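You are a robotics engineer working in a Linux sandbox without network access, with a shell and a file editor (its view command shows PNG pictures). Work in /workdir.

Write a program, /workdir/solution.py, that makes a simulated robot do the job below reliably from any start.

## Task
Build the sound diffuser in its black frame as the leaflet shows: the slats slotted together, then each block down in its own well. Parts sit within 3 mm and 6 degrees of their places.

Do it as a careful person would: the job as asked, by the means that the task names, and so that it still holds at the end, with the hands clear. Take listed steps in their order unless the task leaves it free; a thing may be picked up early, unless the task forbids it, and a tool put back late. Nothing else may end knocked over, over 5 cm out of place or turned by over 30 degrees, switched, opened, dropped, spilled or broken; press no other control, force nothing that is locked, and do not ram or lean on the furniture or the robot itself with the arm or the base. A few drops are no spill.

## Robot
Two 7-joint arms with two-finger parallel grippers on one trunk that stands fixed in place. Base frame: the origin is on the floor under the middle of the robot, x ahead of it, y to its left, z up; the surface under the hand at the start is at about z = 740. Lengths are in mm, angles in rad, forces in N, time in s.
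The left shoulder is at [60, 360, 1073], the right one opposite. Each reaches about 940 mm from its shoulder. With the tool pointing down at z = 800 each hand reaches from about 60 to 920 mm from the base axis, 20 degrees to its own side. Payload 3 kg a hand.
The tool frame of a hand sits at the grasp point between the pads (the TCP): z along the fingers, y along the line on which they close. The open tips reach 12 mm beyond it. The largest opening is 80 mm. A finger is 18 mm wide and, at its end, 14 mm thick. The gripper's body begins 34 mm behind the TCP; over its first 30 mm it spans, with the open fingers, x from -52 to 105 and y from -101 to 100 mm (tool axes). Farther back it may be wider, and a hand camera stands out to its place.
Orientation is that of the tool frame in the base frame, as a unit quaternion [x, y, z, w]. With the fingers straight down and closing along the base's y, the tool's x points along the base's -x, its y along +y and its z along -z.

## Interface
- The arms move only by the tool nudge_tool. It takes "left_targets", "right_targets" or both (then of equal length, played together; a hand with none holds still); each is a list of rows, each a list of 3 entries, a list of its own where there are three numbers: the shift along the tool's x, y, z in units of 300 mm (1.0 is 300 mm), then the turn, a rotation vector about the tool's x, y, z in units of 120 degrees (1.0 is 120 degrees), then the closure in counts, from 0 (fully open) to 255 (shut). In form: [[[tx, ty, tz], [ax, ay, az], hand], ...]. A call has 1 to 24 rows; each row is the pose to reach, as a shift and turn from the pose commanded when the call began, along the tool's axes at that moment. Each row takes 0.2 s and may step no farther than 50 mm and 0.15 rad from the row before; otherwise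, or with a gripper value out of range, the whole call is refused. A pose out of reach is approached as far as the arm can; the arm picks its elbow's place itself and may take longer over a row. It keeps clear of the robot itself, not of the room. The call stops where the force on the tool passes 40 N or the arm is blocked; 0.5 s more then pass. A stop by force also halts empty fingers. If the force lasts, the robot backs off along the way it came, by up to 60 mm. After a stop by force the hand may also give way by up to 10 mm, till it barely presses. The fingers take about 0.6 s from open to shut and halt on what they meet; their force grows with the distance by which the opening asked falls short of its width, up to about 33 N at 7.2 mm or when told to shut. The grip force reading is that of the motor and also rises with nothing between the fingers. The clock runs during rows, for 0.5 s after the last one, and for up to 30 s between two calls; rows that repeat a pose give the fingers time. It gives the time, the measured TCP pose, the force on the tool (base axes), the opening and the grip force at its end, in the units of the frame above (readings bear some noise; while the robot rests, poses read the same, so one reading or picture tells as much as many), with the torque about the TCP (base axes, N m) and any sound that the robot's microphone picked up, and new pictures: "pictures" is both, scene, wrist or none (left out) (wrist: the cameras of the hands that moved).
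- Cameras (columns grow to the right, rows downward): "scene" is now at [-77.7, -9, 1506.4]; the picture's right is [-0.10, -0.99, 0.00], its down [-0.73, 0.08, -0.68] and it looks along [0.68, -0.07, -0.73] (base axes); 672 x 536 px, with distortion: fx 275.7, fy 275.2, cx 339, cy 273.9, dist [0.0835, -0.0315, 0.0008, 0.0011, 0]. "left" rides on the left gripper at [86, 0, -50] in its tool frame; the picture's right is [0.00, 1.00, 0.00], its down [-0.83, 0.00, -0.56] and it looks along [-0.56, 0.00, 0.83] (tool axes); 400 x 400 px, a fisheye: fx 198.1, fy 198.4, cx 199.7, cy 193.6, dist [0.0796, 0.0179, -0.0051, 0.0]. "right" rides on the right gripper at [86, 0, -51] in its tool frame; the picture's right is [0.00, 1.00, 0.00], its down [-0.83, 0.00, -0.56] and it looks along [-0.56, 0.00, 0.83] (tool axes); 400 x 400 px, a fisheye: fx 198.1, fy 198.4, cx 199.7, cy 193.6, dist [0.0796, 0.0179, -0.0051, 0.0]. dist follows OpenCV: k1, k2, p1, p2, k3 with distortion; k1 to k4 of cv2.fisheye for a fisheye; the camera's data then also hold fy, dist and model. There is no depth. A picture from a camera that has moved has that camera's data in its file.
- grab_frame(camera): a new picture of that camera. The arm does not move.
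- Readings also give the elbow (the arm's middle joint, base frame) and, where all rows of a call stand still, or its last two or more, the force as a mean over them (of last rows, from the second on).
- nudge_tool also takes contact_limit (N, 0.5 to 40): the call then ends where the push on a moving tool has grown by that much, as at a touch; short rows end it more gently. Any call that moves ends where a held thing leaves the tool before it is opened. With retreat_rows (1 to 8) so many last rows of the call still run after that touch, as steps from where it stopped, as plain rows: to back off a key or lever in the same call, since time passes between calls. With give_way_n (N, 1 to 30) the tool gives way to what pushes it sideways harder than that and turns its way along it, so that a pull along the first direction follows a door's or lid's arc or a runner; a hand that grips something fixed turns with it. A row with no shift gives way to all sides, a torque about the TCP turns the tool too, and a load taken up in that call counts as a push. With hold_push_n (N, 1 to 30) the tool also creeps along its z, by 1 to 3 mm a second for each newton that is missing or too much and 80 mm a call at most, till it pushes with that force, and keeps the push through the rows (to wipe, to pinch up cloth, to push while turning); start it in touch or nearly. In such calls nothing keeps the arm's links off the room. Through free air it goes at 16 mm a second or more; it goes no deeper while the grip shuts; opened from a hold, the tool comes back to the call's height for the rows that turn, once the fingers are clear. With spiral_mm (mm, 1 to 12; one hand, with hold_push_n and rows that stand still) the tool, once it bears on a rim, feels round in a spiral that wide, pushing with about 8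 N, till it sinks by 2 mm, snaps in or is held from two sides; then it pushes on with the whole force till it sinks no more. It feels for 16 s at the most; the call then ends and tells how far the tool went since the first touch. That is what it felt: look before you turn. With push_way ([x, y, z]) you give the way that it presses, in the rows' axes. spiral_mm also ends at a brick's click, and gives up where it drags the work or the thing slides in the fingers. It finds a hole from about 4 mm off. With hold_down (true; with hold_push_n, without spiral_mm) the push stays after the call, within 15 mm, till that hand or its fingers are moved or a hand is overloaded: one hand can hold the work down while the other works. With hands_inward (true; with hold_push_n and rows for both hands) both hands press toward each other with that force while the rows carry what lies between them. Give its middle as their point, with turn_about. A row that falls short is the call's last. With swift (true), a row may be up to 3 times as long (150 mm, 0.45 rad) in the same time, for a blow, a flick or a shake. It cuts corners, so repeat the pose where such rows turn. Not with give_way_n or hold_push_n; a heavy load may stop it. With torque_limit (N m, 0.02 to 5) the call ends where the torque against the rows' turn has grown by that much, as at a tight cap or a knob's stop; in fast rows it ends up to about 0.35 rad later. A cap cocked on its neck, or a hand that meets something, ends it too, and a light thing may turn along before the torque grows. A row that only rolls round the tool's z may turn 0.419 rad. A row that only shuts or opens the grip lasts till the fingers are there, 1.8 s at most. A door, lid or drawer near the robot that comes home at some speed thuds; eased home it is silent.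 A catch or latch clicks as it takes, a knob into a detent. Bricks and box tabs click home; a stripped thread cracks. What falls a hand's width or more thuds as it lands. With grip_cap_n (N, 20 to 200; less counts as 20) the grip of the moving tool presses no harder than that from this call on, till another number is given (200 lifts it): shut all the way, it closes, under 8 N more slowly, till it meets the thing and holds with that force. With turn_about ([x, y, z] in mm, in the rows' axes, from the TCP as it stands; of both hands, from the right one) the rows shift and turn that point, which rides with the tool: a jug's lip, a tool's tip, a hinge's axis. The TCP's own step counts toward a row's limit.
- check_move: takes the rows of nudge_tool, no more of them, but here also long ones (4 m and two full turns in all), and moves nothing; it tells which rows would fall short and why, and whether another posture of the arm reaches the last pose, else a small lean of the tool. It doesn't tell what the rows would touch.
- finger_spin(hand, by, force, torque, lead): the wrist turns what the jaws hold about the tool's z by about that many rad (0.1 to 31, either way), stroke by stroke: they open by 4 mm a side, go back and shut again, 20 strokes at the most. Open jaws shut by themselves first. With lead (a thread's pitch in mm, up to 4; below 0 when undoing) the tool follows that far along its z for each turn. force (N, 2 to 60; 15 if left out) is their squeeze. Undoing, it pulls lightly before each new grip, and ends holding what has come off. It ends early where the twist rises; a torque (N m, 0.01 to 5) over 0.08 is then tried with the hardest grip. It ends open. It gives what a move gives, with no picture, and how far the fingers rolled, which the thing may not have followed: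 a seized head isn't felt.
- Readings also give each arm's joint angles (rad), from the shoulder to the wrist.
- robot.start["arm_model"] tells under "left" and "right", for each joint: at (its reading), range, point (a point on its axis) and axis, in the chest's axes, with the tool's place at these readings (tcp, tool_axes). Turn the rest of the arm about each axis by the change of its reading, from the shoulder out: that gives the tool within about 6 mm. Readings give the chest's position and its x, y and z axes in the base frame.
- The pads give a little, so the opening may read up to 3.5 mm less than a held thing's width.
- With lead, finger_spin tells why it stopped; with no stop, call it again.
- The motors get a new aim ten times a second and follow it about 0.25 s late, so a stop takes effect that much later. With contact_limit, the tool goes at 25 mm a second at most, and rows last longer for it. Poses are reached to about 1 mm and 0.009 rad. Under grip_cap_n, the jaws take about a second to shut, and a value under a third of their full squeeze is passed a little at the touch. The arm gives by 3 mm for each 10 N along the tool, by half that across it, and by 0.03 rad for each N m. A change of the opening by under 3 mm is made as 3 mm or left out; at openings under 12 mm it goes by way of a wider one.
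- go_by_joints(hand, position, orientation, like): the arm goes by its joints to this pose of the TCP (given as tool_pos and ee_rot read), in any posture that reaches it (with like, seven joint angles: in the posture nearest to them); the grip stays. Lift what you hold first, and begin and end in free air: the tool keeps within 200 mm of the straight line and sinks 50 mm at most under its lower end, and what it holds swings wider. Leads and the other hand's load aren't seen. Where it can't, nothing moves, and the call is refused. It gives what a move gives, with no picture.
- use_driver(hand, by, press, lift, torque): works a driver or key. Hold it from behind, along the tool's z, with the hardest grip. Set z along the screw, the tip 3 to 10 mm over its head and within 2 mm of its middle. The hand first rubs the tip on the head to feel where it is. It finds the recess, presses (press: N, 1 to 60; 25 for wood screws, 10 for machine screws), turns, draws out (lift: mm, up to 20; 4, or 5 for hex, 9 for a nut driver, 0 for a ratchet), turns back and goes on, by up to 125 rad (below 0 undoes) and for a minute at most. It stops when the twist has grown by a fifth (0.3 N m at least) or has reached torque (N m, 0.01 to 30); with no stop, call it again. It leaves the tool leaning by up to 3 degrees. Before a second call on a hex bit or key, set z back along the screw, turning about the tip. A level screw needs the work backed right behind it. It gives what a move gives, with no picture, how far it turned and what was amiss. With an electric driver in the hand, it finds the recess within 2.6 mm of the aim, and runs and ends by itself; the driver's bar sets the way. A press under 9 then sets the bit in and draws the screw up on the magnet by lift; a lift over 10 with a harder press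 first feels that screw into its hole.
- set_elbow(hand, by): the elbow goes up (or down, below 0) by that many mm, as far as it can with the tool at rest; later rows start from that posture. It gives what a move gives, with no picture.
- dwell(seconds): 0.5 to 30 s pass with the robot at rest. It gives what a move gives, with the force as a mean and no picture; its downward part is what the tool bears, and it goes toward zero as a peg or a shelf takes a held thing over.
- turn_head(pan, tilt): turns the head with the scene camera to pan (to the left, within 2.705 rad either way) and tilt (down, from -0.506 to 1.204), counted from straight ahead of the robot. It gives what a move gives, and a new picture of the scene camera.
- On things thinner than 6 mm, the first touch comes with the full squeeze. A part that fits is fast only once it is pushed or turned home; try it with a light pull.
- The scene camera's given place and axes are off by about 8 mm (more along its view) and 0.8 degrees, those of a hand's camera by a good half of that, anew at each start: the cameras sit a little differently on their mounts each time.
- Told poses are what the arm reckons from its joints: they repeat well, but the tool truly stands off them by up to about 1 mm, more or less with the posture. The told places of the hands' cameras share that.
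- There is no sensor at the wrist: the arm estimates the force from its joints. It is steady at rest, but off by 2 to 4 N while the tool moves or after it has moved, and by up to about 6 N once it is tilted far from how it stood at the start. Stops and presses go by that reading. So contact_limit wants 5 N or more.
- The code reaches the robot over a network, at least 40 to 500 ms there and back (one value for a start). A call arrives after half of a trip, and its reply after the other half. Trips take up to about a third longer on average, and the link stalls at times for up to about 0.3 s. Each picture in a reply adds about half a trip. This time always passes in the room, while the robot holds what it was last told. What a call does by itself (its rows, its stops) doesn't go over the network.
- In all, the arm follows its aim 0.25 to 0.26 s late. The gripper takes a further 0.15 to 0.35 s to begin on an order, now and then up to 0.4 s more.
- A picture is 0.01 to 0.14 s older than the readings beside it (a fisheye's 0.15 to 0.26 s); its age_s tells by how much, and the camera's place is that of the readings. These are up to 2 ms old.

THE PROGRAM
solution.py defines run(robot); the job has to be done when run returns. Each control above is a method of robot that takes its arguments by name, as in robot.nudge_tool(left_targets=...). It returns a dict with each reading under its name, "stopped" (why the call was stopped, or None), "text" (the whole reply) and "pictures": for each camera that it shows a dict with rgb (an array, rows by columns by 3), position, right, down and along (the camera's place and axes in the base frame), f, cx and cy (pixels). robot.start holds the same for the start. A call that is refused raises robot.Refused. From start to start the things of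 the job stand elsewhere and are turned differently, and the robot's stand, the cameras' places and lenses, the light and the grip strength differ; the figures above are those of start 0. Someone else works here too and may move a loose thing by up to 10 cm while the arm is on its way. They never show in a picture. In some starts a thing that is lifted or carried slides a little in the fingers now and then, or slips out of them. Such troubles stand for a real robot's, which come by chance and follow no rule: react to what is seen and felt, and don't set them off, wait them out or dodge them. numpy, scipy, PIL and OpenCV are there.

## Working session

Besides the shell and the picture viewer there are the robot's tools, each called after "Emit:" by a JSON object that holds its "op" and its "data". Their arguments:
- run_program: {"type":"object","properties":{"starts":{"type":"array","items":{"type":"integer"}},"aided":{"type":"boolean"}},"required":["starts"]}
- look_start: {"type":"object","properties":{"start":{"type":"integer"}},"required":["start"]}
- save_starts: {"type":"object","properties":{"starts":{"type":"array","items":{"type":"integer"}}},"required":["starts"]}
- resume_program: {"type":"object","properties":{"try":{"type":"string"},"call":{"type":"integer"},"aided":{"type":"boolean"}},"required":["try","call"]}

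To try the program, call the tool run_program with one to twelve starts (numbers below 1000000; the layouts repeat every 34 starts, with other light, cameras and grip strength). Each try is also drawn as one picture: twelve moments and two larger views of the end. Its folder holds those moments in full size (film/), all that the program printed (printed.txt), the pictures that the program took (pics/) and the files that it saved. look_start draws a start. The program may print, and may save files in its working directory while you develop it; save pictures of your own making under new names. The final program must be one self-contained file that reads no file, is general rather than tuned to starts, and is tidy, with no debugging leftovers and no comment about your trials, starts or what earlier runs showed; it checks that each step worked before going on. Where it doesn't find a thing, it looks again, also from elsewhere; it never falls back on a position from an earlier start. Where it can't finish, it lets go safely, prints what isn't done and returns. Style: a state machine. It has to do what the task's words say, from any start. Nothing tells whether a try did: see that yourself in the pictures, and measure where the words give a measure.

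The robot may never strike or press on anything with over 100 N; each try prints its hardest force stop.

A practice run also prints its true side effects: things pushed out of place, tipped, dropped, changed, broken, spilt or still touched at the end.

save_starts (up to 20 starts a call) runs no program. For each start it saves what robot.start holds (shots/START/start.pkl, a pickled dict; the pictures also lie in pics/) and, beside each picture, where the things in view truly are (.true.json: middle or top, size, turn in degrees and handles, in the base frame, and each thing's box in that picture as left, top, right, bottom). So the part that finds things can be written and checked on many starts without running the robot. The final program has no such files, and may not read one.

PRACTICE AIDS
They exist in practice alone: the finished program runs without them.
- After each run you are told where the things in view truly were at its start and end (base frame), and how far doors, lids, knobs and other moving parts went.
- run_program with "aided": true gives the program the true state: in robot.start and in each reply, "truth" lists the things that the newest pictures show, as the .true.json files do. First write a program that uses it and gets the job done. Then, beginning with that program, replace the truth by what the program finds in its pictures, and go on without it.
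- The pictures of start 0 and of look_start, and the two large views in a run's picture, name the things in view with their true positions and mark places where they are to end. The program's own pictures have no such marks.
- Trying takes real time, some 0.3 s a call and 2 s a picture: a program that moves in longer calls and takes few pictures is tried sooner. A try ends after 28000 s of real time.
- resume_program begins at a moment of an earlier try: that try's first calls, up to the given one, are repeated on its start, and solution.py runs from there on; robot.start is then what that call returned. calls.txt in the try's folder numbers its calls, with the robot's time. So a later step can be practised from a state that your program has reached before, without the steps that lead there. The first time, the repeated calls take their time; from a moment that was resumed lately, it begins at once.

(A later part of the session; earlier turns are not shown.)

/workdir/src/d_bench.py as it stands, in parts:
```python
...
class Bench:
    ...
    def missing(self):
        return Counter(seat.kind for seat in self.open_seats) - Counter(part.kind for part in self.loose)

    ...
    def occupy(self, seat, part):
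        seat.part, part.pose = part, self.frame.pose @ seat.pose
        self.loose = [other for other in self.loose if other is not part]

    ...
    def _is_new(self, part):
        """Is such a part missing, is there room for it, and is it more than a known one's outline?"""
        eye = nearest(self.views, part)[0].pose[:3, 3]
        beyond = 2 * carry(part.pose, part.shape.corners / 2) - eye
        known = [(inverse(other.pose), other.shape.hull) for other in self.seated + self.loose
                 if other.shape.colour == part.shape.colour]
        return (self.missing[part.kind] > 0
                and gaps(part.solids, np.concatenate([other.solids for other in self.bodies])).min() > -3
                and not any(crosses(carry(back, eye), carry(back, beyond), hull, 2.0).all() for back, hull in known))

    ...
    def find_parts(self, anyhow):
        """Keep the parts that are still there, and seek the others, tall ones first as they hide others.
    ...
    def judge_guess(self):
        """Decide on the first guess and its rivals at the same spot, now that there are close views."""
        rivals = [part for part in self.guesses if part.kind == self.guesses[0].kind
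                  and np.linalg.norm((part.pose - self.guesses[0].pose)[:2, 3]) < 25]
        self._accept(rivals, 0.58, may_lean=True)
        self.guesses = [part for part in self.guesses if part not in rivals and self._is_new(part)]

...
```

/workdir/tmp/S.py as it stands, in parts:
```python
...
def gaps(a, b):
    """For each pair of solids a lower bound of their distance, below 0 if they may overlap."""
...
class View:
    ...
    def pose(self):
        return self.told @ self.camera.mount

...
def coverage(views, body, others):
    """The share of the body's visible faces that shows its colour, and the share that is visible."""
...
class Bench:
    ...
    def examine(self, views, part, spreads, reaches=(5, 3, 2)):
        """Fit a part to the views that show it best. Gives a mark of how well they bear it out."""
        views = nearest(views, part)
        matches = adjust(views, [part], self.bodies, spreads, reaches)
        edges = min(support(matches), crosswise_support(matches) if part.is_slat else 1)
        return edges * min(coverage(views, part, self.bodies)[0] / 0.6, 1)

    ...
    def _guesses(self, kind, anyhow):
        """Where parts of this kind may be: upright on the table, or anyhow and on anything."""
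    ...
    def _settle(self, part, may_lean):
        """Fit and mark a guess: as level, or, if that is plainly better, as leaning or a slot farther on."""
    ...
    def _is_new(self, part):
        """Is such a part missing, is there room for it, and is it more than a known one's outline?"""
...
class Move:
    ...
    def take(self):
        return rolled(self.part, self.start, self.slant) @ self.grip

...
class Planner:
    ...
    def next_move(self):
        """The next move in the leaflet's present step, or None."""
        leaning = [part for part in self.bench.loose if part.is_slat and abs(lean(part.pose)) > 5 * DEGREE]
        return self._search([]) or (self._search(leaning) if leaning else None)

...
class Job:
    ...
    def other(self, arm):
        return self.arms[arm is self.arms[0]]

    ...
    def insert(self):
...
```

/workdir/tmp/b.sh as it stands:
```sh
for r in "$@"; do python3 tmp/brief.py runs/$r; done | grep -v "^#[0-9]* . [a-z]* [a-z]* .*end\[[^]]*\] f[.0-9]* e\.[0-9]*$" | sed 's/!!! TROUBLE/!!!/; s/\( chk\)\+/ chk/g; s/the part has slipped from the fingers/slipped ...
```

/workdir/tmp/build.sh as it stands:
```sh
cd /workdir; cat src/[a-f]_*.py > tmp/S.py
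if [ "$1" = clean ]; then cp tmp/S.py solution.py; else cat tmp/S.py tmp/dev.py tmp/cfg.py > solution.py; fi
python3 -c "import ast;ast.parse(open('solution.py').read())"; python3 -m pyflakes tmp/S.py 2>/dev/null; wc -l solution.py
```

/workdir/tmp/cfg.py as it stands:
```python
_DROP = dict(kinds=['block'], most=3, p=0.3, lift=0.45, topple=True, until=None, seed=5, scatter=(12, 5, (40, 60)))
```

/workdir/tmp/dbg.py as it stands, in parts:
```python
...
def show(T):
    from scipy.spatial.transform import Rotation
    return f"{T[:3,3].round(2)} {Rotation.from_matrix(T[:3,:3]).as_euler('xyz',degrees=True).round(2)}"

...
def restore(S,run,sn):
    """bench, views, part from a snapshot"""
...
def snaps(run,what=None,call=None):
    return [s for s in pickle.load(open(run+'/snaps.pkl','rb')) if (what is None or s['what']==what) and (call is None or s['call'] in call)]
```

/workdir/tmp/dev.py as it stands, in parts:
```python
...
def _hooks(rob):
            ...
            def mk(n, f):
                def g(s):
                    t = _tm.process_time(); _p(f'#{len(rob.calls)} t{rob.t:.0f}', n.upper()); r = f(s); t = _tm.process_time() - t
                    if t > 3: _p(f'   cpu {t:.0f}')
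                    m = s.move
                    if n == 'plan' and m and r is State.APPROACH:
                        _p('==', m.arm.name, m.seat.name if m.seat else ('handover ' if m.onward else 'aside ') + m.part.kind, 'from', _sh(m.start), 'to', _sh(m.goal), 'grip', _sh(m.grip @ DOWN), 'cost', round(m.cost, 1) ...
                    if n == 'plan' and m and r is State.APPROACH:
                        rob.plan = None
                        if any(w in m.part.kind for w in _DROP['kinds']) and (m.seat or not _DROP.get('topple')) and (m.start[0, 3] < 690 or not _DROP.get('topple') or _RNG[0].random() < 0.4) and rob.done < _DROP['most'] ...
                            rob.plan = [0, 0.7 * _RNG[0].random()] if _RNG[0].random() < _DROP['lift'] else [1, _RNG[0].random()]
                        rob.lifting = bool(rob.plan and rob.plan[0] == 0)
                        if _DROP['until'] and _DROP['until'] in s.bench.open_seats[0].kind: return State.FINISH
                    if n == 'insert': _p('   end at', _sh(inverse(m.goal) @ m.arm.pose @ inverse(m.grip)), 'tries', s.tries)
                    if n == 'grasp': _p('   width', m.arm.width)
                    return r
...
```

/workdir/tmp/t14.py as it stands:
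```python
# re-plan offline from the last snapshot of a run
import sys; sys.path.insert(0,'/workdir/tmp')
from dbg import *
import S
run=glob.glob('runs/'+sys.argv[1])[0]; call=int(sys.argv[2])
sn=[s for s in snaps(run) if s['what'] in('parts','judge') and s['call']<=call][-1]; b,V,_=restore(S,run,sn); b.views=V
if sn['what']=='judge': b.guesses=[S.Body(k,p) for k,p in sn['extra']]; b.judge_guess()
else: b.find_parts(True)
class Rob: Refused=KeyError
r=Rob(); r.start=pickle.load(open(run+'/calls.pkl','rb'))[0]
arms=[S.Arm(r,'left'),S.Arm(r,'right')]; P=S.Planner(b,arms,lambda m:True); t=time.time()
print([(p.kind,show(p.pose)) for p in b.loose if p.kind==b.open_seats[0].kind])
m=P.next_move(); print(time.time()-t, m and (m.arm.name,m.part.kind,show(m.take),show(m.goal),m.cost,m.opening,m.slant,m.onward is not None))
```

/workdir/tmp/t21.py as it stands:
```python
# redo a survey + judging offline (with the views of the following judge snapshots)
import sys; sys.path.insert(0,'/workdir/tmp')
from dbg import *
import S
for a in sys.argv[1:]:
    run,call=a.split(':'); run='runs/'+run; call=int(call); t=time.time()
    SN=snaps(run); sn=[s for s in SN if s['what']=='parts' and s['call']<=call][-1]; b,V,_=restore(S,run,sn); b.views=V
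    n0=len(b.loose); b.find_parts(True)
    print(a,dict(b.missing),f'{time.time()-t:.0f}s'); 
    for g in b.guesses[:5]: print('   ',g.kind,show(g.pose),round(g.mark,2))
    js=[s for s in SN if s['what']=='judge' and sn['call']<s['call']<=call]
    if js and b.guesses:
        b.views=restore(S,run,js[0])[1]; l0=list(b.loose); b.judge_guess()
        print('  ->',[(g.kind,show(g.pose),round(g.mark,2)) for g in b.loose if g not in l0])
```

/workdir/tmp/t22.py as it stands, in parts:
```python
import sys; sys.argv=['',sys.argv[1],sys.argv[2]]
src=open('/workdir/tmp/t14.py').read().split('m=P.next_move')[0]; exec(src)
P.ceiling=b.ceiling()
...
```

```bash
cd /workdir && cat > tmp/t27.py <<'E'
import sys; sys.path.insert(0,'/workdir/tmp')
from dbg import *
import S
run='runs/'+sys.argv[1]; sn=[s for s in snaps(run) if s['what']=='parts' and s['call']<=int(sys.argv[2])][-1]; b,V,_=restore(S,run,sn); b.views=V
b.loose = [p for p in b.loose if b.examine(V,p,b.NUDGED)>0.55]
for kind in b.missing:
  for g in b._guesses(kind,True):
    if np.hypot(*(g.pose[:2,3]-[float(x) for x in sys.argv[3:5]]))<40:
        s=show(g.pose); b._settle(g,True); print(s,'->',show(g.pose),round(g.mark,2),b._is_new(g),round(S.coverage(V,g,b.bodies)[0],2),S.gaps(g.solids,np.concatenate([o.solids for o in b.bodies])).min().round(1))
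E
python3 tmp/t27.py 019_start71 421 657 150 | tr -s ' '
```

```text
[663.29 120.59 759. ] [-85.5 90. 0. ] -> [662.04 120.39 767.07] [-157.42 87.34 -67.57] 0.27 False 0.79 -24.5
[663.29 120.59 763. ] [-85.5 90. 0. ] -> [661.51 120.87 767.87] [-177.86 88.44 -87.05] 0.28 False 0.79 -23.1
[642.92 145.51 782.5 ] [0. 0. 0.] -> [639.45 148.77 789.66] [0.58 1.22 3.48] 0.36 False 0.82 -21.6
[660.52 148.71 769. ] [-90. 90. 0.] -> [660.36 149.02 769.1 ] [-154.52 90. -64.37] 0.23 False 0.8 -15.1
[630.12 148.71 805.5 ] [0. 0. 0.] -> [627.33 146.49 809.05] [-3.49 2.58 -0.84] 0.22 False 0.58 -27.7
[664.79 151.99 805.5 ] [0. 0. 8.18] -> [655.42 149.64 806.11] [ 6.73 -43.37 -1.9 ] 0.67 False 0.98 -3.7
[655.81 148.12 792. ] [-13.5 90. 0. ] -> [658.18 147.9 791.94] [-94.89 90. -84.79] 0.26 False 0.85 -12.8
[639.72 144.71 790.5 ] [0. 0. 0.] -> [640.34 146.84 790.16] [-0. 0. -1.94] 0.32 False 0.82 -19.5
[657.78 141.48 777. ] [-13.5 90. 0. ] -> [659.95 142.98 777.03] [59.38 90. 67.29] 0.31 False 0.86 -15.2
[630.12 147.91 805.5 ] [0. 0. 0.] -> [627.16 146.22 809.17] [-4.34 2.83 -1.29] 0.22 False 0.58 -28.1
[665.42 151.12 805.5 ] [0. 0. 8.18] -> [664.53 151.28 808.85] [3.36 2.37 3.67] 0.27 False 0.75 -3.5
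[656.29 147.71 792. ] [-13.5 90. 0. ] -> [652.38 150.07 803.35] [141.66 81.56 145.56] 0.31 False 0.84 -17.6
[631.19 149.79 818.5 ] [ 0. 0. 81.82] -> [633.62 150.52 818.29] [ 0. 0. 80.73] 0.21 False 0.66 -16.9
[649.51 145.84 805. ] [-175.5 90. 0. ] -> [656.36 149.1 809.77] [171.7 81.3 -6.06] 0.26 False 0.78 -10.5
[651.16 161.51 805. ] [-36. 90. 0.] -> [652.49 159.48 804.89] [-63.63 90. -26.1 ] 0.16 False 0.76 -16.8
[646.12 154.31 822. ] [-0. 90. 0.] -> [655.37 149.7 806.13] [173.33 43.38 178.26] 0.78 False 0.98 -3.7
[660.31 151.64 790.13] [-0.14 0.04 0.16] -> [659.75 151.83 781.02] [2.25 4.56 2.3 ] 0.34 False 0.92 -11.3<sys>:0: UserWarning: Gimbal lock detected. Setting third angle to zero since it is not possible to uniquely determine all angles.
```

```bash
cd /workdir && python3 - <<'E'
import sys; sys.path.insert(0,'tmp'); from ed import sub
sub('src/d_bench.py',
'''        return (self.missing[part.kind] > 0
                and gaps(part.solids, np.concatenate([other.solids for other in self.bodies])).min() > -3
''','''        overlap = -gaps(part.solids, np.concatenate([other.solids for other in self.bodies])).min()
        return (self.missing[part.kind] > 0 and overlap < (3 if part.is_slat else 7)
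''')
E
sh tmp/build.sh; python3 tmp/t21.py 019_start71:421 019_start71:470 018_start62:193 018_start66:216 2>&1 | tr -s ' ' | awk '/^0/{n=0} n++<3'; cat > tmp/t28.py <<'E'
# plan after taking the best guess
import sys; sys.path.insert(0,'/workdir/tmp')
src=open('/workdir/tmp/t14.py').read().replace("else: b.find_parts(True)","else: b.find_parts(True); b.judge_guess()").split('m=P.next_move')[0]; exec(src)
for i in range(int(sys.argv[3])):
    t=time.time(); m=P.next_move(); print(round(time.time()-t), m and (m.arm.name,m.part.kind,show(m.take@S.DOWN),show(m.goal),round(m.cost,1),m.opening,m.slant))
    if m.seat: b.occupy(m.seat,m.part)
    else: m.part.pose=m.goal
E
python3 tmp/t28.py 019_start71 421 3 2>&1 | tr -s ' '
```

```text
1871 solution.py
019_start71:421 {'orange block': 1} 11s
 orange block [655.37 149.7 806.13] [173.33 43.38 178.26] 0.78
 orange block [655.42 149.64 806.12] [ 6.75 -43.38 -1.91] 0.68
019_start71:470 {'orange block': 1} 11s
 orange block [655.66 150.41 806.46] [ 3.94 -46.21 1.29] 0.7
018_start62:193 {'white block': 1} 12s
 white block [ 492.93 -195.32 766.1 ] [-31.63 0.38 66.74] 0.82
 white block [ 492.87 -195.11 764.91] [-32.31 0.19 66.57] 0.77
018_start66:216 {'white block': 1} 12s
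 white block [ 623.03 -144.35 767.68] [-42.35 0.42 12.48] 0.71
 white block [ 623.02 -144.35 767.69] [-42.36 0.4 12.47] 0.71
[('orange block', '[ 752.79 -271.75 774.78] [-0.04 -0.23 -1.88]'), ('orange block', '[ 755.04 -201.6 774.26] [ 0.01 -0.12 -1.69]'), ('orange block', '[655.41 149.61 806.09] [ 6.73 -43.37 -1.92]')]
7 ('left', 'orange block', '[639.99 147.49 822.34] [ -6.73 43.37 178.08]', '[521.32 362.31 772.5 ] [0. 0. 0.]', np.float64(0.8), 58.0, 0)
0 ('left', 'orange block', '[521.32 362.31 795. ] [ 0. -0. 0.]', '[660.31 151.64 790.13] [-0.14 0.04 0.16]', np.float64(0.3), 58.0, 0)
1 ('right', 'orange block', '[ 752.67 -271.72 805.28] [-0.04 -0.23 -1.88]', '[615.43 106.51 790.27] [-0.14 0.04 0.16]', np.float64(1.0), 58.0, 0)
```

```bash
cd /workdir && sh tmp/b.sh 019_start74 019_start77 019_start80 019_start84 | grep -v "DROP" | cut -c1-170; echo "_DROP = dict(kinds=['block'], most=3, p=0.3, lift=0.25, topple=True, until=None, seed=6, scatter=(12, 5, (40, 60)))" > tmp/cfg.py && python3 - <<'E'
import sys; sys.path.insert(0,'tmp'); from ed import sub
sub('tmp/dev.py',"else [1, _RNG[0].random()]","else [1, _RNG[0].uniform(_DROP.get('late', 0), 1)]")
sub('tmp/cfg.py',"seed=6","seed=6, late=0.7")
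E
sh tmp/build.sh
```

```text
runs/019_start74
 f.86 f.33 f.35 SURVEY f.77 miss{short slat: 2} J0.7+short slat [624.6 255. 757.6][-0. 0. 90.] 0.70 J0.84+short slat [588.7 254.9 757.4][ 0. -0. 90.] 0.84
#155 R white r 1 c 2 l-0 y0: e.84 
 #161 !!! slipped SURVEY f.75 miss{white: 1} J0.88+white block [ 443.8 -242. 761.4][-0. 0. -2.1] 0.88
 #198 !!! slipped SURVEY f.83 miss{white: 1} J0.82+white block [ 522.3 -201.3 761.7][-0.7 -1.4 -2.6] 0.88
 #236 !!! slipped SURVEY f.78 miss{white: 1} J0.71+white block [489.1 -19.6 759.2][-54.1 87.3 9.6] 0.71
#268 L aside white l-45 y-90 o6: e.89 g.68 e.79
#282 R white r 3 c 3 l-0 y0: e.87 
 #289 !!! slipped SURVEY f.72 miss{white: 1} J0.8+white block [440.6 -91.9 761.1][-1.6 -1.6 0.4] 0.87
 #371 !!! slipped SURVEY f.7 miss{orange: 1} J0.84+orange block [669.3 -2.3 805.1][-92.3 88.9 1.3] 0.84
#389 R orange r 3 c 2 l-0 y0: e.91 
 #391 !!! the fingers have missed the orange block SURVEY f.72 miss{orange: 1} J0.78+orange block [ 652.6 -314.2 775.1][-0. 0. 6.] 0.78
#426 R aside orange l90 y0 o17: e.88 g.60 e.79
#439 R aside orange l-45 y0: e.91 g.83 e.92
#551 L brn r 3 c 4 l-10 y0: e.93 g.72 f.75 g.81 f.65 end[0.7 0.4 1.1] f.7 e.77 INSPECT f.75 e.77 e.91 e.7 e.75 e.65 e.73 e.76 e.72 e.86 e.84 e.76 e.76 e.86 e.6
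runs/019_start77
 f.92 f.34 f.34 SURVEY f.8 miss{}
 #162 !!! slipped SURVEY f.85 miss{white: 1} J0.9+white block [ 649.7 -186.6 768.5][-27.7 0. 0.4] 0.90
 #200 !!! slipped SURVEY f.82 miss{white: 1} J0.86+white block [ 400.8 -219.9 757.1][-134.4 90. -84.2] 0.86
 #222 !!! slipped SURVEY f.78 miss{white: 1} J0.92+white block [ 633.4 -388.8 761.2][176. 89.3 -17.4] 0.93
#239 R aside white l-45 y90 o6: e.89 g.72 e.65
#267 R aside white l-40 y180 o6: e.89 g.68 e.63
#347 R aside green l-0 y0: e.92 g.89 e.92
#359 R orange r 3 c 5 l-0 y0: e.9 
 #361 !!! the fingers have missed the orange block SURVEY f.78 miss{orange: 1} J0.73+orange block [ 722. -375.5 774.3][-0.8 -0.9 -0.2] 0.81
#480 L brn r 3 c 4 l-0 y0: e.93 g.88 f.84 g.86 f.72 end[ 0.5 -0.7 0.6] f.76 e.86 INSPECT f.74 e.8 e.83 e.72 e.82 e.62 e.75 e.79 e.69 e.86 e.84 e.82 e.77 e.85 e.7
runs/019_start80
 f.86 f.41 SURVEY f.78 miss{}
 #145 !!! slipped SURVEY f.78 miss{white: 1} J0.85+white block [ 571.7 -413.2 764.9][-0.7 -0.1 2.8] 0.87
#177 R white r 2 c 5 l-0 y180: e.58 
 #179 !!! the fingers have missed the white block SURVEY f.78 miss{white: 1} J0.82+white block [ 382.5 -316.8 760.2][-0. 0. 48.3] 0.82
 #233 !!! slipped SURVEY f.83 miss{white: 1} J0.84+white block [ 607.9 -461.7 761.2][-70.1 88.3 35.6] 0.84
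#249 R aside orange l-0 y0: e.92 g.83 e.83
#261 R aside white l-45 y-90: e.89 g.76 e.43
 #278 !!! slipped SURVEY f.73 miss{white: 1} J0.9+white block [ 586.7 -557. 757.5][-94.1 90. -90.5] 0.90
#294 R aside white l-45 y0 o6: e.89 g.72 e.88
#468 L brn r 3 c 4 l-5 y0: e.93 g.81 f.81 g.72 f.68 end[ 0.7 -0.6 1.2] f.72 e.78 INSPECT f.7 e.73 e.91 e.75 e.78 e.71 e.76 e.75 e.7 e.84 e.87 e.78 e.81 e.77 e.65
runs/019_start84
 f.92 f.43 SURVEY f.79 miss{}
 #146 !!! slipped SURVEY f.74 miss{white: 1} J0.94+white block [ 549.6 -406.8 760.9][-106.6 90. -100.2] 0.94
#210 R aside orange l-0 y0: e.9 g.79 e.77
#222 R aside orange l-0 y0: e.92 g.74 e.92
#234 R aside white l-45 y0 o6: e.89 g.74 e.86
 #284 !!! slipped SURVEY f.77 miss{orange: 1} J0.92+orange block [ 331.7 -210.4 770.5][-0. 0.1 72.7] 0.93
#434 L brn r 3 c 4 l-0 y180: e.82 g.72 f.72 g.54(1,7,0deg) f.63 end[-0. 0.1 -4.8] f.66 e.87 INSPECT f.74 e.77 e.91 e.74 e.84 e.61 e.86 e.84 e.76 e.84 e.9 e.88 e.76 e.86 e
1871 solution.py
```

Emit:
{"op": "run_program", "data": {"starts": [71,69,72,75,78,86]}}

```text
start 71: the program ran to its end; ended at 1090 s after 466 calls; force stops 0; side effects: none; picture: runs/020_start71/film.png
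truly, at the start (base frame, mm): long slat middle [734.0, 355.0, 758.0], turned -90.0 degrees; long slat middle [770.0, 355.0, 758.0], turned -90.0 degrees; short slat middle [590.0, 355.0, 758.0], turned -90.0 degrees; short slat middle [626.0, 355.0, 758.0], turned -90.0 degrees; short slat middle [662.0, 355.0, 758.0], turned -90.0 degrees; short slat middle [698.0, 355.0, 758.0], turned -90.0 degrees; white wooden block middle [612.0, -267.0, 766.0], turned -92.0 degrees; white wooden block middle [506.0, -155.0, 762.0], turned 33.0 degrees; white wooden block middle [527.0, -67.0, 762.0], turned -15.0 degrees; white wooden block middle [682.0, -268.0, 766.0], turned -92.0 degrees; orange wooden block middle [684.0, -198.0, 776.0], turned -92.0 degrees; orange wooden block middle [686.0, -129.0, 776.0], turned -92.0 degrees; orange wooden block middle [752.0, -270.0, 776.0], turned -92.0 degrees; orange wooden block middle [754.0, -200.0, 776.0], turned -92.0 degrees; green wooden block middle [756.0, -130.0, 786.0], turned -92.0 degrees; green wooden block middle [822.0, -272.0, 786.0], turned -92.0 degrees
truly, at the end (base frame, mm): long slat middle [683.0, 60.0, 772.0], turned -90.0 degrees; long slat middle [638.0, 60.0, 772.0], turned -90.0 degrees; short slat middle [660.0, 128.0, 772.0], turned 0.0 degrees; short slat middle [660.0, 83.0, 772.0], turned 180.0 degrees; short slat middle [660.0, 38.0, 772.0], turned 0.0 degrees; short slat middle [660.0, -7.0, 772.0], turned 0.0 degrees; white wooden block middle [615.0, 60.0, 780.0], turned 0.0 degrees; white wooden block middle [660.0, -30.0, 780.0], turned 0.0 degrees; white wooden block middle [705.0, 105.0, 780.0], turned 0.0 degrees; white wooden block middle [616.0, 151.0, 780.0], turned -90.0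 degrees; orange wooden block middle [706.0, 15.0, 790.0], turned -91.0 degrees; orange wooden block middle [660.0, 150.0, 790.0], turned -90.0 degrees; orange wooden block middle [616.0, 105.0, 790.0], turned -90.0 degrees; orange wooden block middle [615.0, -29.0, 790.0], turned -89.0 degrees; green wooden block middle [705.0, 151.0, 800.0], turned -90.0 degrees; green wooden block middle [706.0, -30.0, 800.0], turned -90.0 degrees
Trouble: the part has slipped from the fingers.
Trouble: the part has slipped from the fingers.
The diffuser is built.

start 69: the program ran to its end; ended at 1424 s after 527 calls; force stops 0; side effects: none; picture: runs/020_start69/film.png
truly, at the start (base frame, mm): long slat middle [684.0, 155.0, 758.0], turned -90.0 degrees; long slat middle [720.0, 155.0, 758.0], turned -90.0 degrees; short slat middle [540.0, 155.0, 758.0], turned -90.0 degrees; short slat middle [576.0, 155.0, 758.0], turned -90.0 degrees; short slat middle [612.0, 155.0, 758.0], turned -90.0 degrees; short slat middle [648.0, 155.0, 758.0], turned -90.0 degrees; white wooden block middle [557.0, -463.0, 766.0], turned -91.0 degrees; white wooden block middle [559.0, -393.0, 766.0], turned -91.0 degrees; white wooden block middle [453.0, -299.0, 762.0], turned 76.0 degrees; white wooden block middle [627.0, -465.0, 766.0], turned -91.0 degrees; orange wooden block middle [629.0, -395.0, 776.0], turned -91.0 degrees; orange wooden block middle [631.0, -325.0, 776.0], turned -91.0 degrees; orange wooden block middle [697.0, -466.0, 776.0], turned -91.0 degrees; orange wooden block middle [699.0, -396.0, 776.0], turned -91.0 degrees; green wooden block middle [701.0, -326.0, 786.0], turned -91.0 degrees; green wooden block middle [767.0, -468.0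, 786.0], turned -91.0 degrees
truly, at the end (base frame, mm): long slat middle [632.0, -140.0, 772.0], turned -90.0 degrees; long slat middle [588.0, -140.0, 772.0], turned -90.0 degrees; short slat middle [610.0, -72.0, 772.0], turned 0.0 degrees; short slat middle [610.0, -118.0, 772.0], turned 0.0 degrees; short slat middle [610.0, -162.0, 772.0], turned 0.0 degrees; short slat middle [610.0, -207.0, 772.0], turned 180.0 degrees; white wooden block middle [654.0, -95.0, 780.0], turned -90.0 degrees; white wooden block middle [610.0, -229.0, 780.0], turned -90.0 degrees; white wooden block middle [566.0, -49.0, 780.0], turned 90.0 degrees; white wooden block middle [565.0, -140.0, 780.0], turned -90.0 degrees; orange wooden block middle [655.0, -185.0, 790.0], turned -90.0 degrees; orange wooden block middle [565.0, -230.0, 790.0], turned -90.0 degrees; orange wooden block middle [611.0, -50.0, 790.0], turned -90.0 degrees; orange wooden block middle [565.0, -95.0, 790.0], turned -91.0 degrees; green wooden block middle [656.0, -50.0, 800.0], turned -90.0 degrees; green wooden block middle [656.0, -230.0, 800.0], turned -90.0 degrees
Trouble: the part has slipped from the fingers.
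Trouble: there is no room for the orange block.
Trouble: the part has slipped from the fingers.
Trouble: the part has slipped from the fingers.
Trouble: the part has slipped from the fingers.
Trouble: there is no room for the green block.
Trouble: it found no way there; nothing moved.
Trouble: it found no way there; nothing moved.
Trouble: it found no way there; nothing moved.
Trouble: it found no way there; nothing moved.
Trouble: it found no way there; nothing moved.
Trouble: it found no way there; nothing moved.
Trouble: it found no way there; nothing moved.
Trouble: it found no way there; nothing moved.
Trouble: it found no way there; nothing moved.
Trouble: it found no way there; nothing moved.
Not done: green block, row 2, column 4; brown block, row 1, column 3; brown block, row 2, column 2; brown block, row 3, column 4.

start 72: the program ran to its end; ended at 1216 s after 516 calls; force stops 0; side effects: none; picture: runs/020_start72/film.png
truly, at the start (base frame, mm): long slat middle [684.0, 255.0, 758.0], turned -90.0 degrees; long slat middle [720.0, 255.0, 758.0], turned -90.0 degrees; short slat middle [540.0, 255.0, 758.0], turned -90.0 degrees; short slat middle [576.0, 255.0, 758.0], turned -90.0 degrees; short slat middle [612.0, 255.0, 758.0], turned -90.0 degrees; short slat middle [648.0, 255.0, 758.0], turned -90.0 degrees; white wooden block middle [551.0, -361.0, 766.0], turned -94.0 degrees; white wooden block middle [556.0, -291.0, 766.0], turned -94.0 degrees; white wooden block middle [452.0, -310.0, 762.0], turned -56.0 degrees; white wooden block middle [621.0, -366.0, 766.0], turned -94.0 degrees; orange wooden block middle [626.0, -296.0, 776.0], turned -94.0 degrees; orange wooden block middle [630.0, -226.0, 776.0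], turned -94.0 degrees; orange wooden block middle [691.0, -371.0, 776.0], turned -94.0 degrees; orange wooden block middle [695.0, -301.0, 776.0], turned -94.0 degrees; green wooden block middle [700.0, -231.0, 786.0], turned -94.0 degrees; green wooden block middle [760.0, -376.0, 786.0], turned -94.0 degrees
truly, at the end (base frame, mm): long slat middle [633.0, -40.0, 772.0], turned -90.0 degrees; long slat middle [588.0, -40.0, 772.0], turned -90.0 degrees; short slat middle [610.0, 28.0, 772.0], turned 0.0 degrees; short slat middle [610.0, -17.0, 772.0], turned 180.0 degrees; short slat middle [610.0, -63.0, 772.0], turned 180.0 degrees; short slat middle [610.0, -107.0, 772.0], turned 0.0 degrees; white wooden block middle [656.0, 5.0, 780.0], turned -90.0 degrees; white wooden block middle [611.0, -130.0, 780.0], turned -90.0 degrees; white wooden block middle [565.0, 50.0, 780.0], turned -90.0 degrees; white wooden block middle [565.0, -41.0, 780.0], turned -90.0 degrees; orange wooden block middle [566.0, -130.0, 790.0], turned -180.0 degrees; orange wooden block middle [655.0, -86.0, 790.0], turned -90.0 degrees; orange wooden block middle [610.0, 50.0, 790.0], turned -90.0 degrees; orange wooden block middle [566.0, 6.0, 790.0], turned -90.0 degrees; green wooden block middle [656.0, 50.0, 800.0], turned -90.0 degrees; green wooden block middle [656.0, -130.0, 800.0], turned -91.0 degrees
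Trouble: the part has slipped from the fingers.
Trouble: the part has slipped from the fingers.
Trouble: the part has slipped from the fingers.
Trouble: the part has slipped from the fingers.
The diffuser is built.

start 75: the program ran to its end; ended at 1071 s after 408 calls; force stops 0; side effects: none; picture: runs/020_start75/film.png
truly, at the start (base frame, mm): long slat middle [734.0, 155.0, 758.0], turned -90.0 degrees; long slat middle [770.0, 155.0, 758.0], turned -90.0 degrees; short slat middle [590.0, 155.0, 758.0], turned -90.0 degrees; short slat middle [626.0, 155.0, 758.0], turned -90.0 degrees; short slat middle [662.0, 155.0, 758.0], turned -90.0 degrees; short slat middle [698.0, 155.0, 758.0], turned -90.0 degrees; white wooden block middle [605.0, -475.0, 766.0], turned -90.0 degrees; white wooden block middle [441.0, -340.0, 762.0], turned 98.0 degrees; white wooden block middle [539.0, -305.0, 762.0], turned 151.0 degrees; white wooden block middle [675.0, -475.0, 766.0], turned -90.0 degrees; orange wooden block middle [675.0, -405.0, 776.0], turned -90.0 degrees; orange wooden block middle [675.0, -335.0, 776.0], turned -90.0 degrees; orange wooden block middle [745.0, -475.0, 776.0], turned -90.0 degrees; orange wooden block middle [745.0, -405.0, 776.0], turned -90.0 degrees; green wooden block middle [745.0, -335.0, 786.0], turned -90.0 degrees; green wooden block middle [815.0, -475.0, 786.0], turned -90.0 degrees
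truly, at the end (base frame, mm): long slat middle [682.0, -140.0, 772.0], turned -90.0 degrees; long slat middle [638.0, -140.0, 772.0], turned -90.0 degrees; short slat middle [660.0, -73.0, 772.0], turned 0.0 degrees; short slat middle [660.0, -118.0, 772.0], turned 0.0 degrees; short slat middle [660.0, -163.0, 772.0], turned 0.0 degrees; short slat middle [660.0, -208.0, 772.0], turned 180.0 degrees; white wooden block middle [660.0, -230.0, 780.0], turned -90.0 degrees; white wooden block middle [704.0, -95.0, 780.0], turned 90.0 degrees; white wooden block middle [615.0, -51.0, 780.0], turned 180.0 degrees; white wooden block middle [615.0, -140.0, 780.0], turned -180.0 degrees; orange wooden block middle [704.0, -184.0, 790.0], turned -90.0 degrees; orange wooden block middle [660.0, -51.0, 790.0], turned -90.0 degrees; orange wooden block middle [615.0, -95.0, 790.0], turned -90.0 degrees; orange wooden block middle [615.0, -230.0, 790.0], turned -90.0 degrees; green wooden block middle [705.0, -49.0, 800.0], turned -90.0 degrees; green wooden block middle [706.0, -230.0, 800.0], turned -90.0 degrees
Trouble: the part has slipped from the fingers.
Trouble: the part has slipped from the fingers.
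Trouble: the part has slipped from the fingers.
Trouble: no way is seen to place a green block.
Trouble: no way is seen to place a green block.
Not done: green block, row 2, column 4; brown block, row 1, column 3; brown block, row 2, column 2; brown block, row 3, column 4.

start 78: the program ran to its end; ended at 1251 s after 531 calls; force stops 0; side effects: none; picture: runs/020_start78/film.png
truly, at the start (base frame, mm): long slat middle [784.0, 205.0, 758.0], turned -90.0 degrees; long slat middle [820.0, 205.0, 758.0], turned -90.0 degrees; short slat middle [640.0, 205.0, 758.0], turned -90.0 degrees; short slat middle [676.0, 205.0, 758.0], turned -90.0 degrees; short slat middle [712.0, 205.0, 758.0], turned -90.0 degrees; short slat middle [748.0, 205.0, 758.0], turned -90.0 degrees; white wooden block middle [655.0, -425.0, 766.0], turned -90.0 degrees; white wooden block middle [559.0, -281.0, 762.0], turned 113.0 degrees; white wooden block middle [484.0, -292.0, 762.0], turned -59.0 degrees; white wooden block middle [725.0, -425.0, 766.0], turned -90.0 degrees; orange wooden block middle [725.0, -355.0, 776.0], turned -90.0 degrees; orange wooden block middle [725.0, -285.0, 776.0], turned -90.0 degrees; orange wooden block middle [795.0, -425.0, 776.0], turned -90.0 degrees; orange wooden block middle [795.0, -355.0, 776.0], turned -90.0 degrees; green wooden block middle [795.0, -285.0, 786.0], turned -90.0 degrees; green wooden block middle [865.0, -425.0, 786.0], turned -90.0 degrees
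truly, at the end (base frame, mm): long slat middle [733.0, -90.0, 772.0], turned -90.0 degrees; short slat middle [711.0, -23.0, 772.0], turned 0.0 degrees; short slat middle [711.0, -68.0, 772.0], turned -180.0 degrees; short slat middle [711.0, -112.0, 772.0], turned -180.0 degrees; short slat middle [710.0, -158.0, 772.0], turned -180.0 degrees; white wooden block middle [665.0, 0.0, 780.0], turned 180.0 degrees; white wooden block middle [755.0, -44.0, 780.0], turned 90.0 degrees; white wooden block middle [666.0, -90.0, 780.0], turned 0.0 degrees; white wooden block middle [710.0, -180.0, 780.0], turned -90.0 degrees; orange wooden block middle [755.0, -135.0, 790.0], turned -90.0 degrees; orange wooden block middle [710.0, 1.0, 790.0], turned -90.0 degrees; orange wooden block middle [665.0, -45.0, 790.0], turned -90.0 degrees; orange wooden block middle [666.0, -180.0, 790.0], turned -90.0 degrees; green wooden block middle [755.0, 1.0, 800.0], turned -90.0 degrees; green wooden block middle [756.0, -180.0, 800.0], turned -90.0 degrees; green wooden block middle [710.0, -135.0, 800.0], turned -90.0 degrees
Trouble: the part has slipped from the fingers.
Trouble: the part has slipped from the fingers.
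Trouble: the fingers have missed the white block.
Trouble: the part has slipped from the fingers.
Trouble: the white block is not where it was set down.
The diffuser is built.

start 86: the program ran to its end; ended at 1410 s after 519 calls; force stops 0; side effects: none; picture: runs/020_start86/film.png
truly, at the start (base frame, mm): long slat middle [684.0, 205.0, 758.0], turned -90.0 degrees; long slat middle [720.0, 205.0, 758.0], turned -90.0 degrees; short slat middle [540.0, 205.0, 758.0], turned -90.0 degrees; short slat middle [576.0, 205.0, 758.0], turned -90.0 degrees; short slat middle [612.0, 205.0, 758.0], turned -90.0 degrees; short slat middle [648.0, 205.0, 758.0], turned -90.0 degrees; white wooden block middle [555.0, -425.0, 766.0], turned -90.0 degrees; white wooden block middle [417.0, -335.0, 762.0], turned 128.0 degrees; white wooden block middle [561.0, -272.0, 766.0], turned -163.0 degrees; white wooden block middle [625.0, -425.0, 766.0], turned -90.0 degrees; orange wooden block middle [625.0, -355.0, 776.0], turned -90.0 degrees; orange wooden block middle [625.0, -285.0, 776.0], turned -90.0 degrees; orange wooden block middle [695.0, -425.0, 776.0], turned -90.0 degrees; orange wooden block middle [695.0, -355.0, 776.0], turned -90.0 degrees; green wooden block middle [695.0, -285.0, 786.0], turned -90.0 degrees; green wooden block middle [765.0, -425.0, 786.0], turned -90.0 degrees
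truly, at the end (base frame, mm): long slat middle [633.0, -90.0, 772.0], turned -90.0 degrees; short slat middle [611.0, -22.0, 772.0], turned 180.0 degrees; short slat middle [610.0, -68.0, 772.0], turned -180.0 degrees; short slat middle [611.0, -112.0, 772.0], turned 0.0 degrees; short slat middle [611.0, -158.0, 772.0], turned -180.0 degrees; white wooden block middle [656.0, -44.0, 780.0], turned -90.0 degrees; white wooden block middle [565.0, 0.0, 780.0], turned -90.0 degrees; white wooden block middle [611.0, -180.0, 780.0], turned -180.0 degrees; white wooden block middle [565.0, -90.0, 780.0], turned -90.0 degrees; orange wooden block middle [655.0, -135.0, 790.0], turned -90.0 degrees; orange wooden block middle [610.0, 0.0, 790.0], turned -90.0 degrees; orange wooden block middle [565.0, -45.0, 790.0], turned -90.0 degrees; orange wooden block middle [566.0, -180.0, 790.0], turned -90.0 degrees; green wooden block middle [655.0, 0.0, 800.0], turned -90.0 degrees; green wooden block middle [655.0, -180.0, 800.0], turned -90.0 degrees; green wooden block middle [610.0, -135.0, 800.0], turned -89.0 degrees
Trouble: the part has slipped from the fingers.
Trouble: the part has slipped from the fingers.
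Trouble: the part has slipped from the fingers.
Trouble: the part has slipped from the fingers.
Trouble: the part has slipped from the fingers.
The diffuser is built.
```

```bash
cd /workdir; sh tmp/b.sh 020_start69 020_start75 2>&1 | cut -c1-220 | head -150
```

```text
runs/020_start69
 f.85 f.36 f.28 SURVEY f.75 miss{short slat: 2} J0.69+short slat [575.7 153.5 756.7][-0. 0. 90.] 0.69 J0.82+short slat [539.7 153.6 756.8][ 0. 0. 90.] 0.82
#228 R orange r 2 c 1 l-0 y0: e.92 DROP [641.8, -328.2, 865.1] 
 #233 !!! slipped SURVEY f.74 miss{orange: 1} J0.91+orange block [ 645. -329.5 761. ][149.6 90. -48.7] 0.91
#284 R aside green l-0 y0: e.89 g.89 e.92
#296 R aside green l-0 y90: e.91 g.87 e.78
#308 R aside orange l-45 y0: e.91 g.83(-2,3,0deg) 
 #317 !!! there is no room for the orange block g.88 SURVEY f.68 miss{}
#341 R aside orange l-40 y0 o6: e.73 g.80 e.81
#355 R orange r 3 c 5 l-0 y0: e.9 
 #360 !!! slipped SURVEY f.67 miss{orange: 1} J0.94+orange block [ 468. -401.9 770.8][ 0.1 -0.4 3.2] 0.95
#411 R green r 1 c 5 l-0 y90: e.9 DROP [585.5, -551.6, 865.2] 
 #416 !!! slipped SURVEY f.67 miss{green: 1} J0.96+green block [ 586.6 -496.1 767.9][-176.9 78.3 -88.3] 0.96
#451 R aside green l-20 y-90: e.86 
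 #457 !!! slipped SURVEY f.69 miss{green: 1} J0.92+green block [ 474.3 -345.4 757.4][-117. 90. -29.9] 0.94
#476 R aside green l-45 y0 o6: e.88 g.88 
 #485 !!! there is no room for the green block REFUSED go_by_joints it found no way there; nothing moved 
 #488 !!! it found no way there; nothing moved REFUSED go_by_joints it found no way there; nothing moved 
 #517 !!! it found no way there; nothing moved
runs/020_start75
 f.87 f.29 SURVEY f.81 miss{}
#189 R white r 3 c 3 l-0 y90: e.82 DROP [680.1, -469.3, 865.8] 
 #194 !!! slipped SURVEY f.74 miss{white: 1} J0.83+white block [ 679.3 -471.8 762.4][ 146.5 89. -141.3] 0.85
#211 R aside white l-40 y0 o6: e.89 g.74 e.84
#241 R orange r 1 c 4 l-0 y90: e.92 DROP [705.3, -184.4, 932.5] 
 #246 !!! slipped SURVEY f.71 miss{orange: 1} J0.8+orange block [ 704.7 -176.1 799.6][ 3.2 64.2 93. ] 0.83
#263 R aside orange l-20 y90: e.76 g.65(-4,0,6deg) e.77
#355 R green r 1 c 5 l-0 y90: e.86 DROP [705.5, -229.8, 943.8] 
 #360 !!! slipped SURVEY f.79 miss{green: 1} J0.87+green block [ 802. -209.7 757. ][88. -0.7 7.5] 0.90
#379 R green r 1 c 5 l-0 y90: e.92 g.87 f.86 g.86 f.77 end[ 0.9 0.5 -0. ] f.77 e.91 
 #395 !!! no way is seen to place a green block SURVEY f.78 miss{} 
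 #404 !!! no way is seen to place a green block
```

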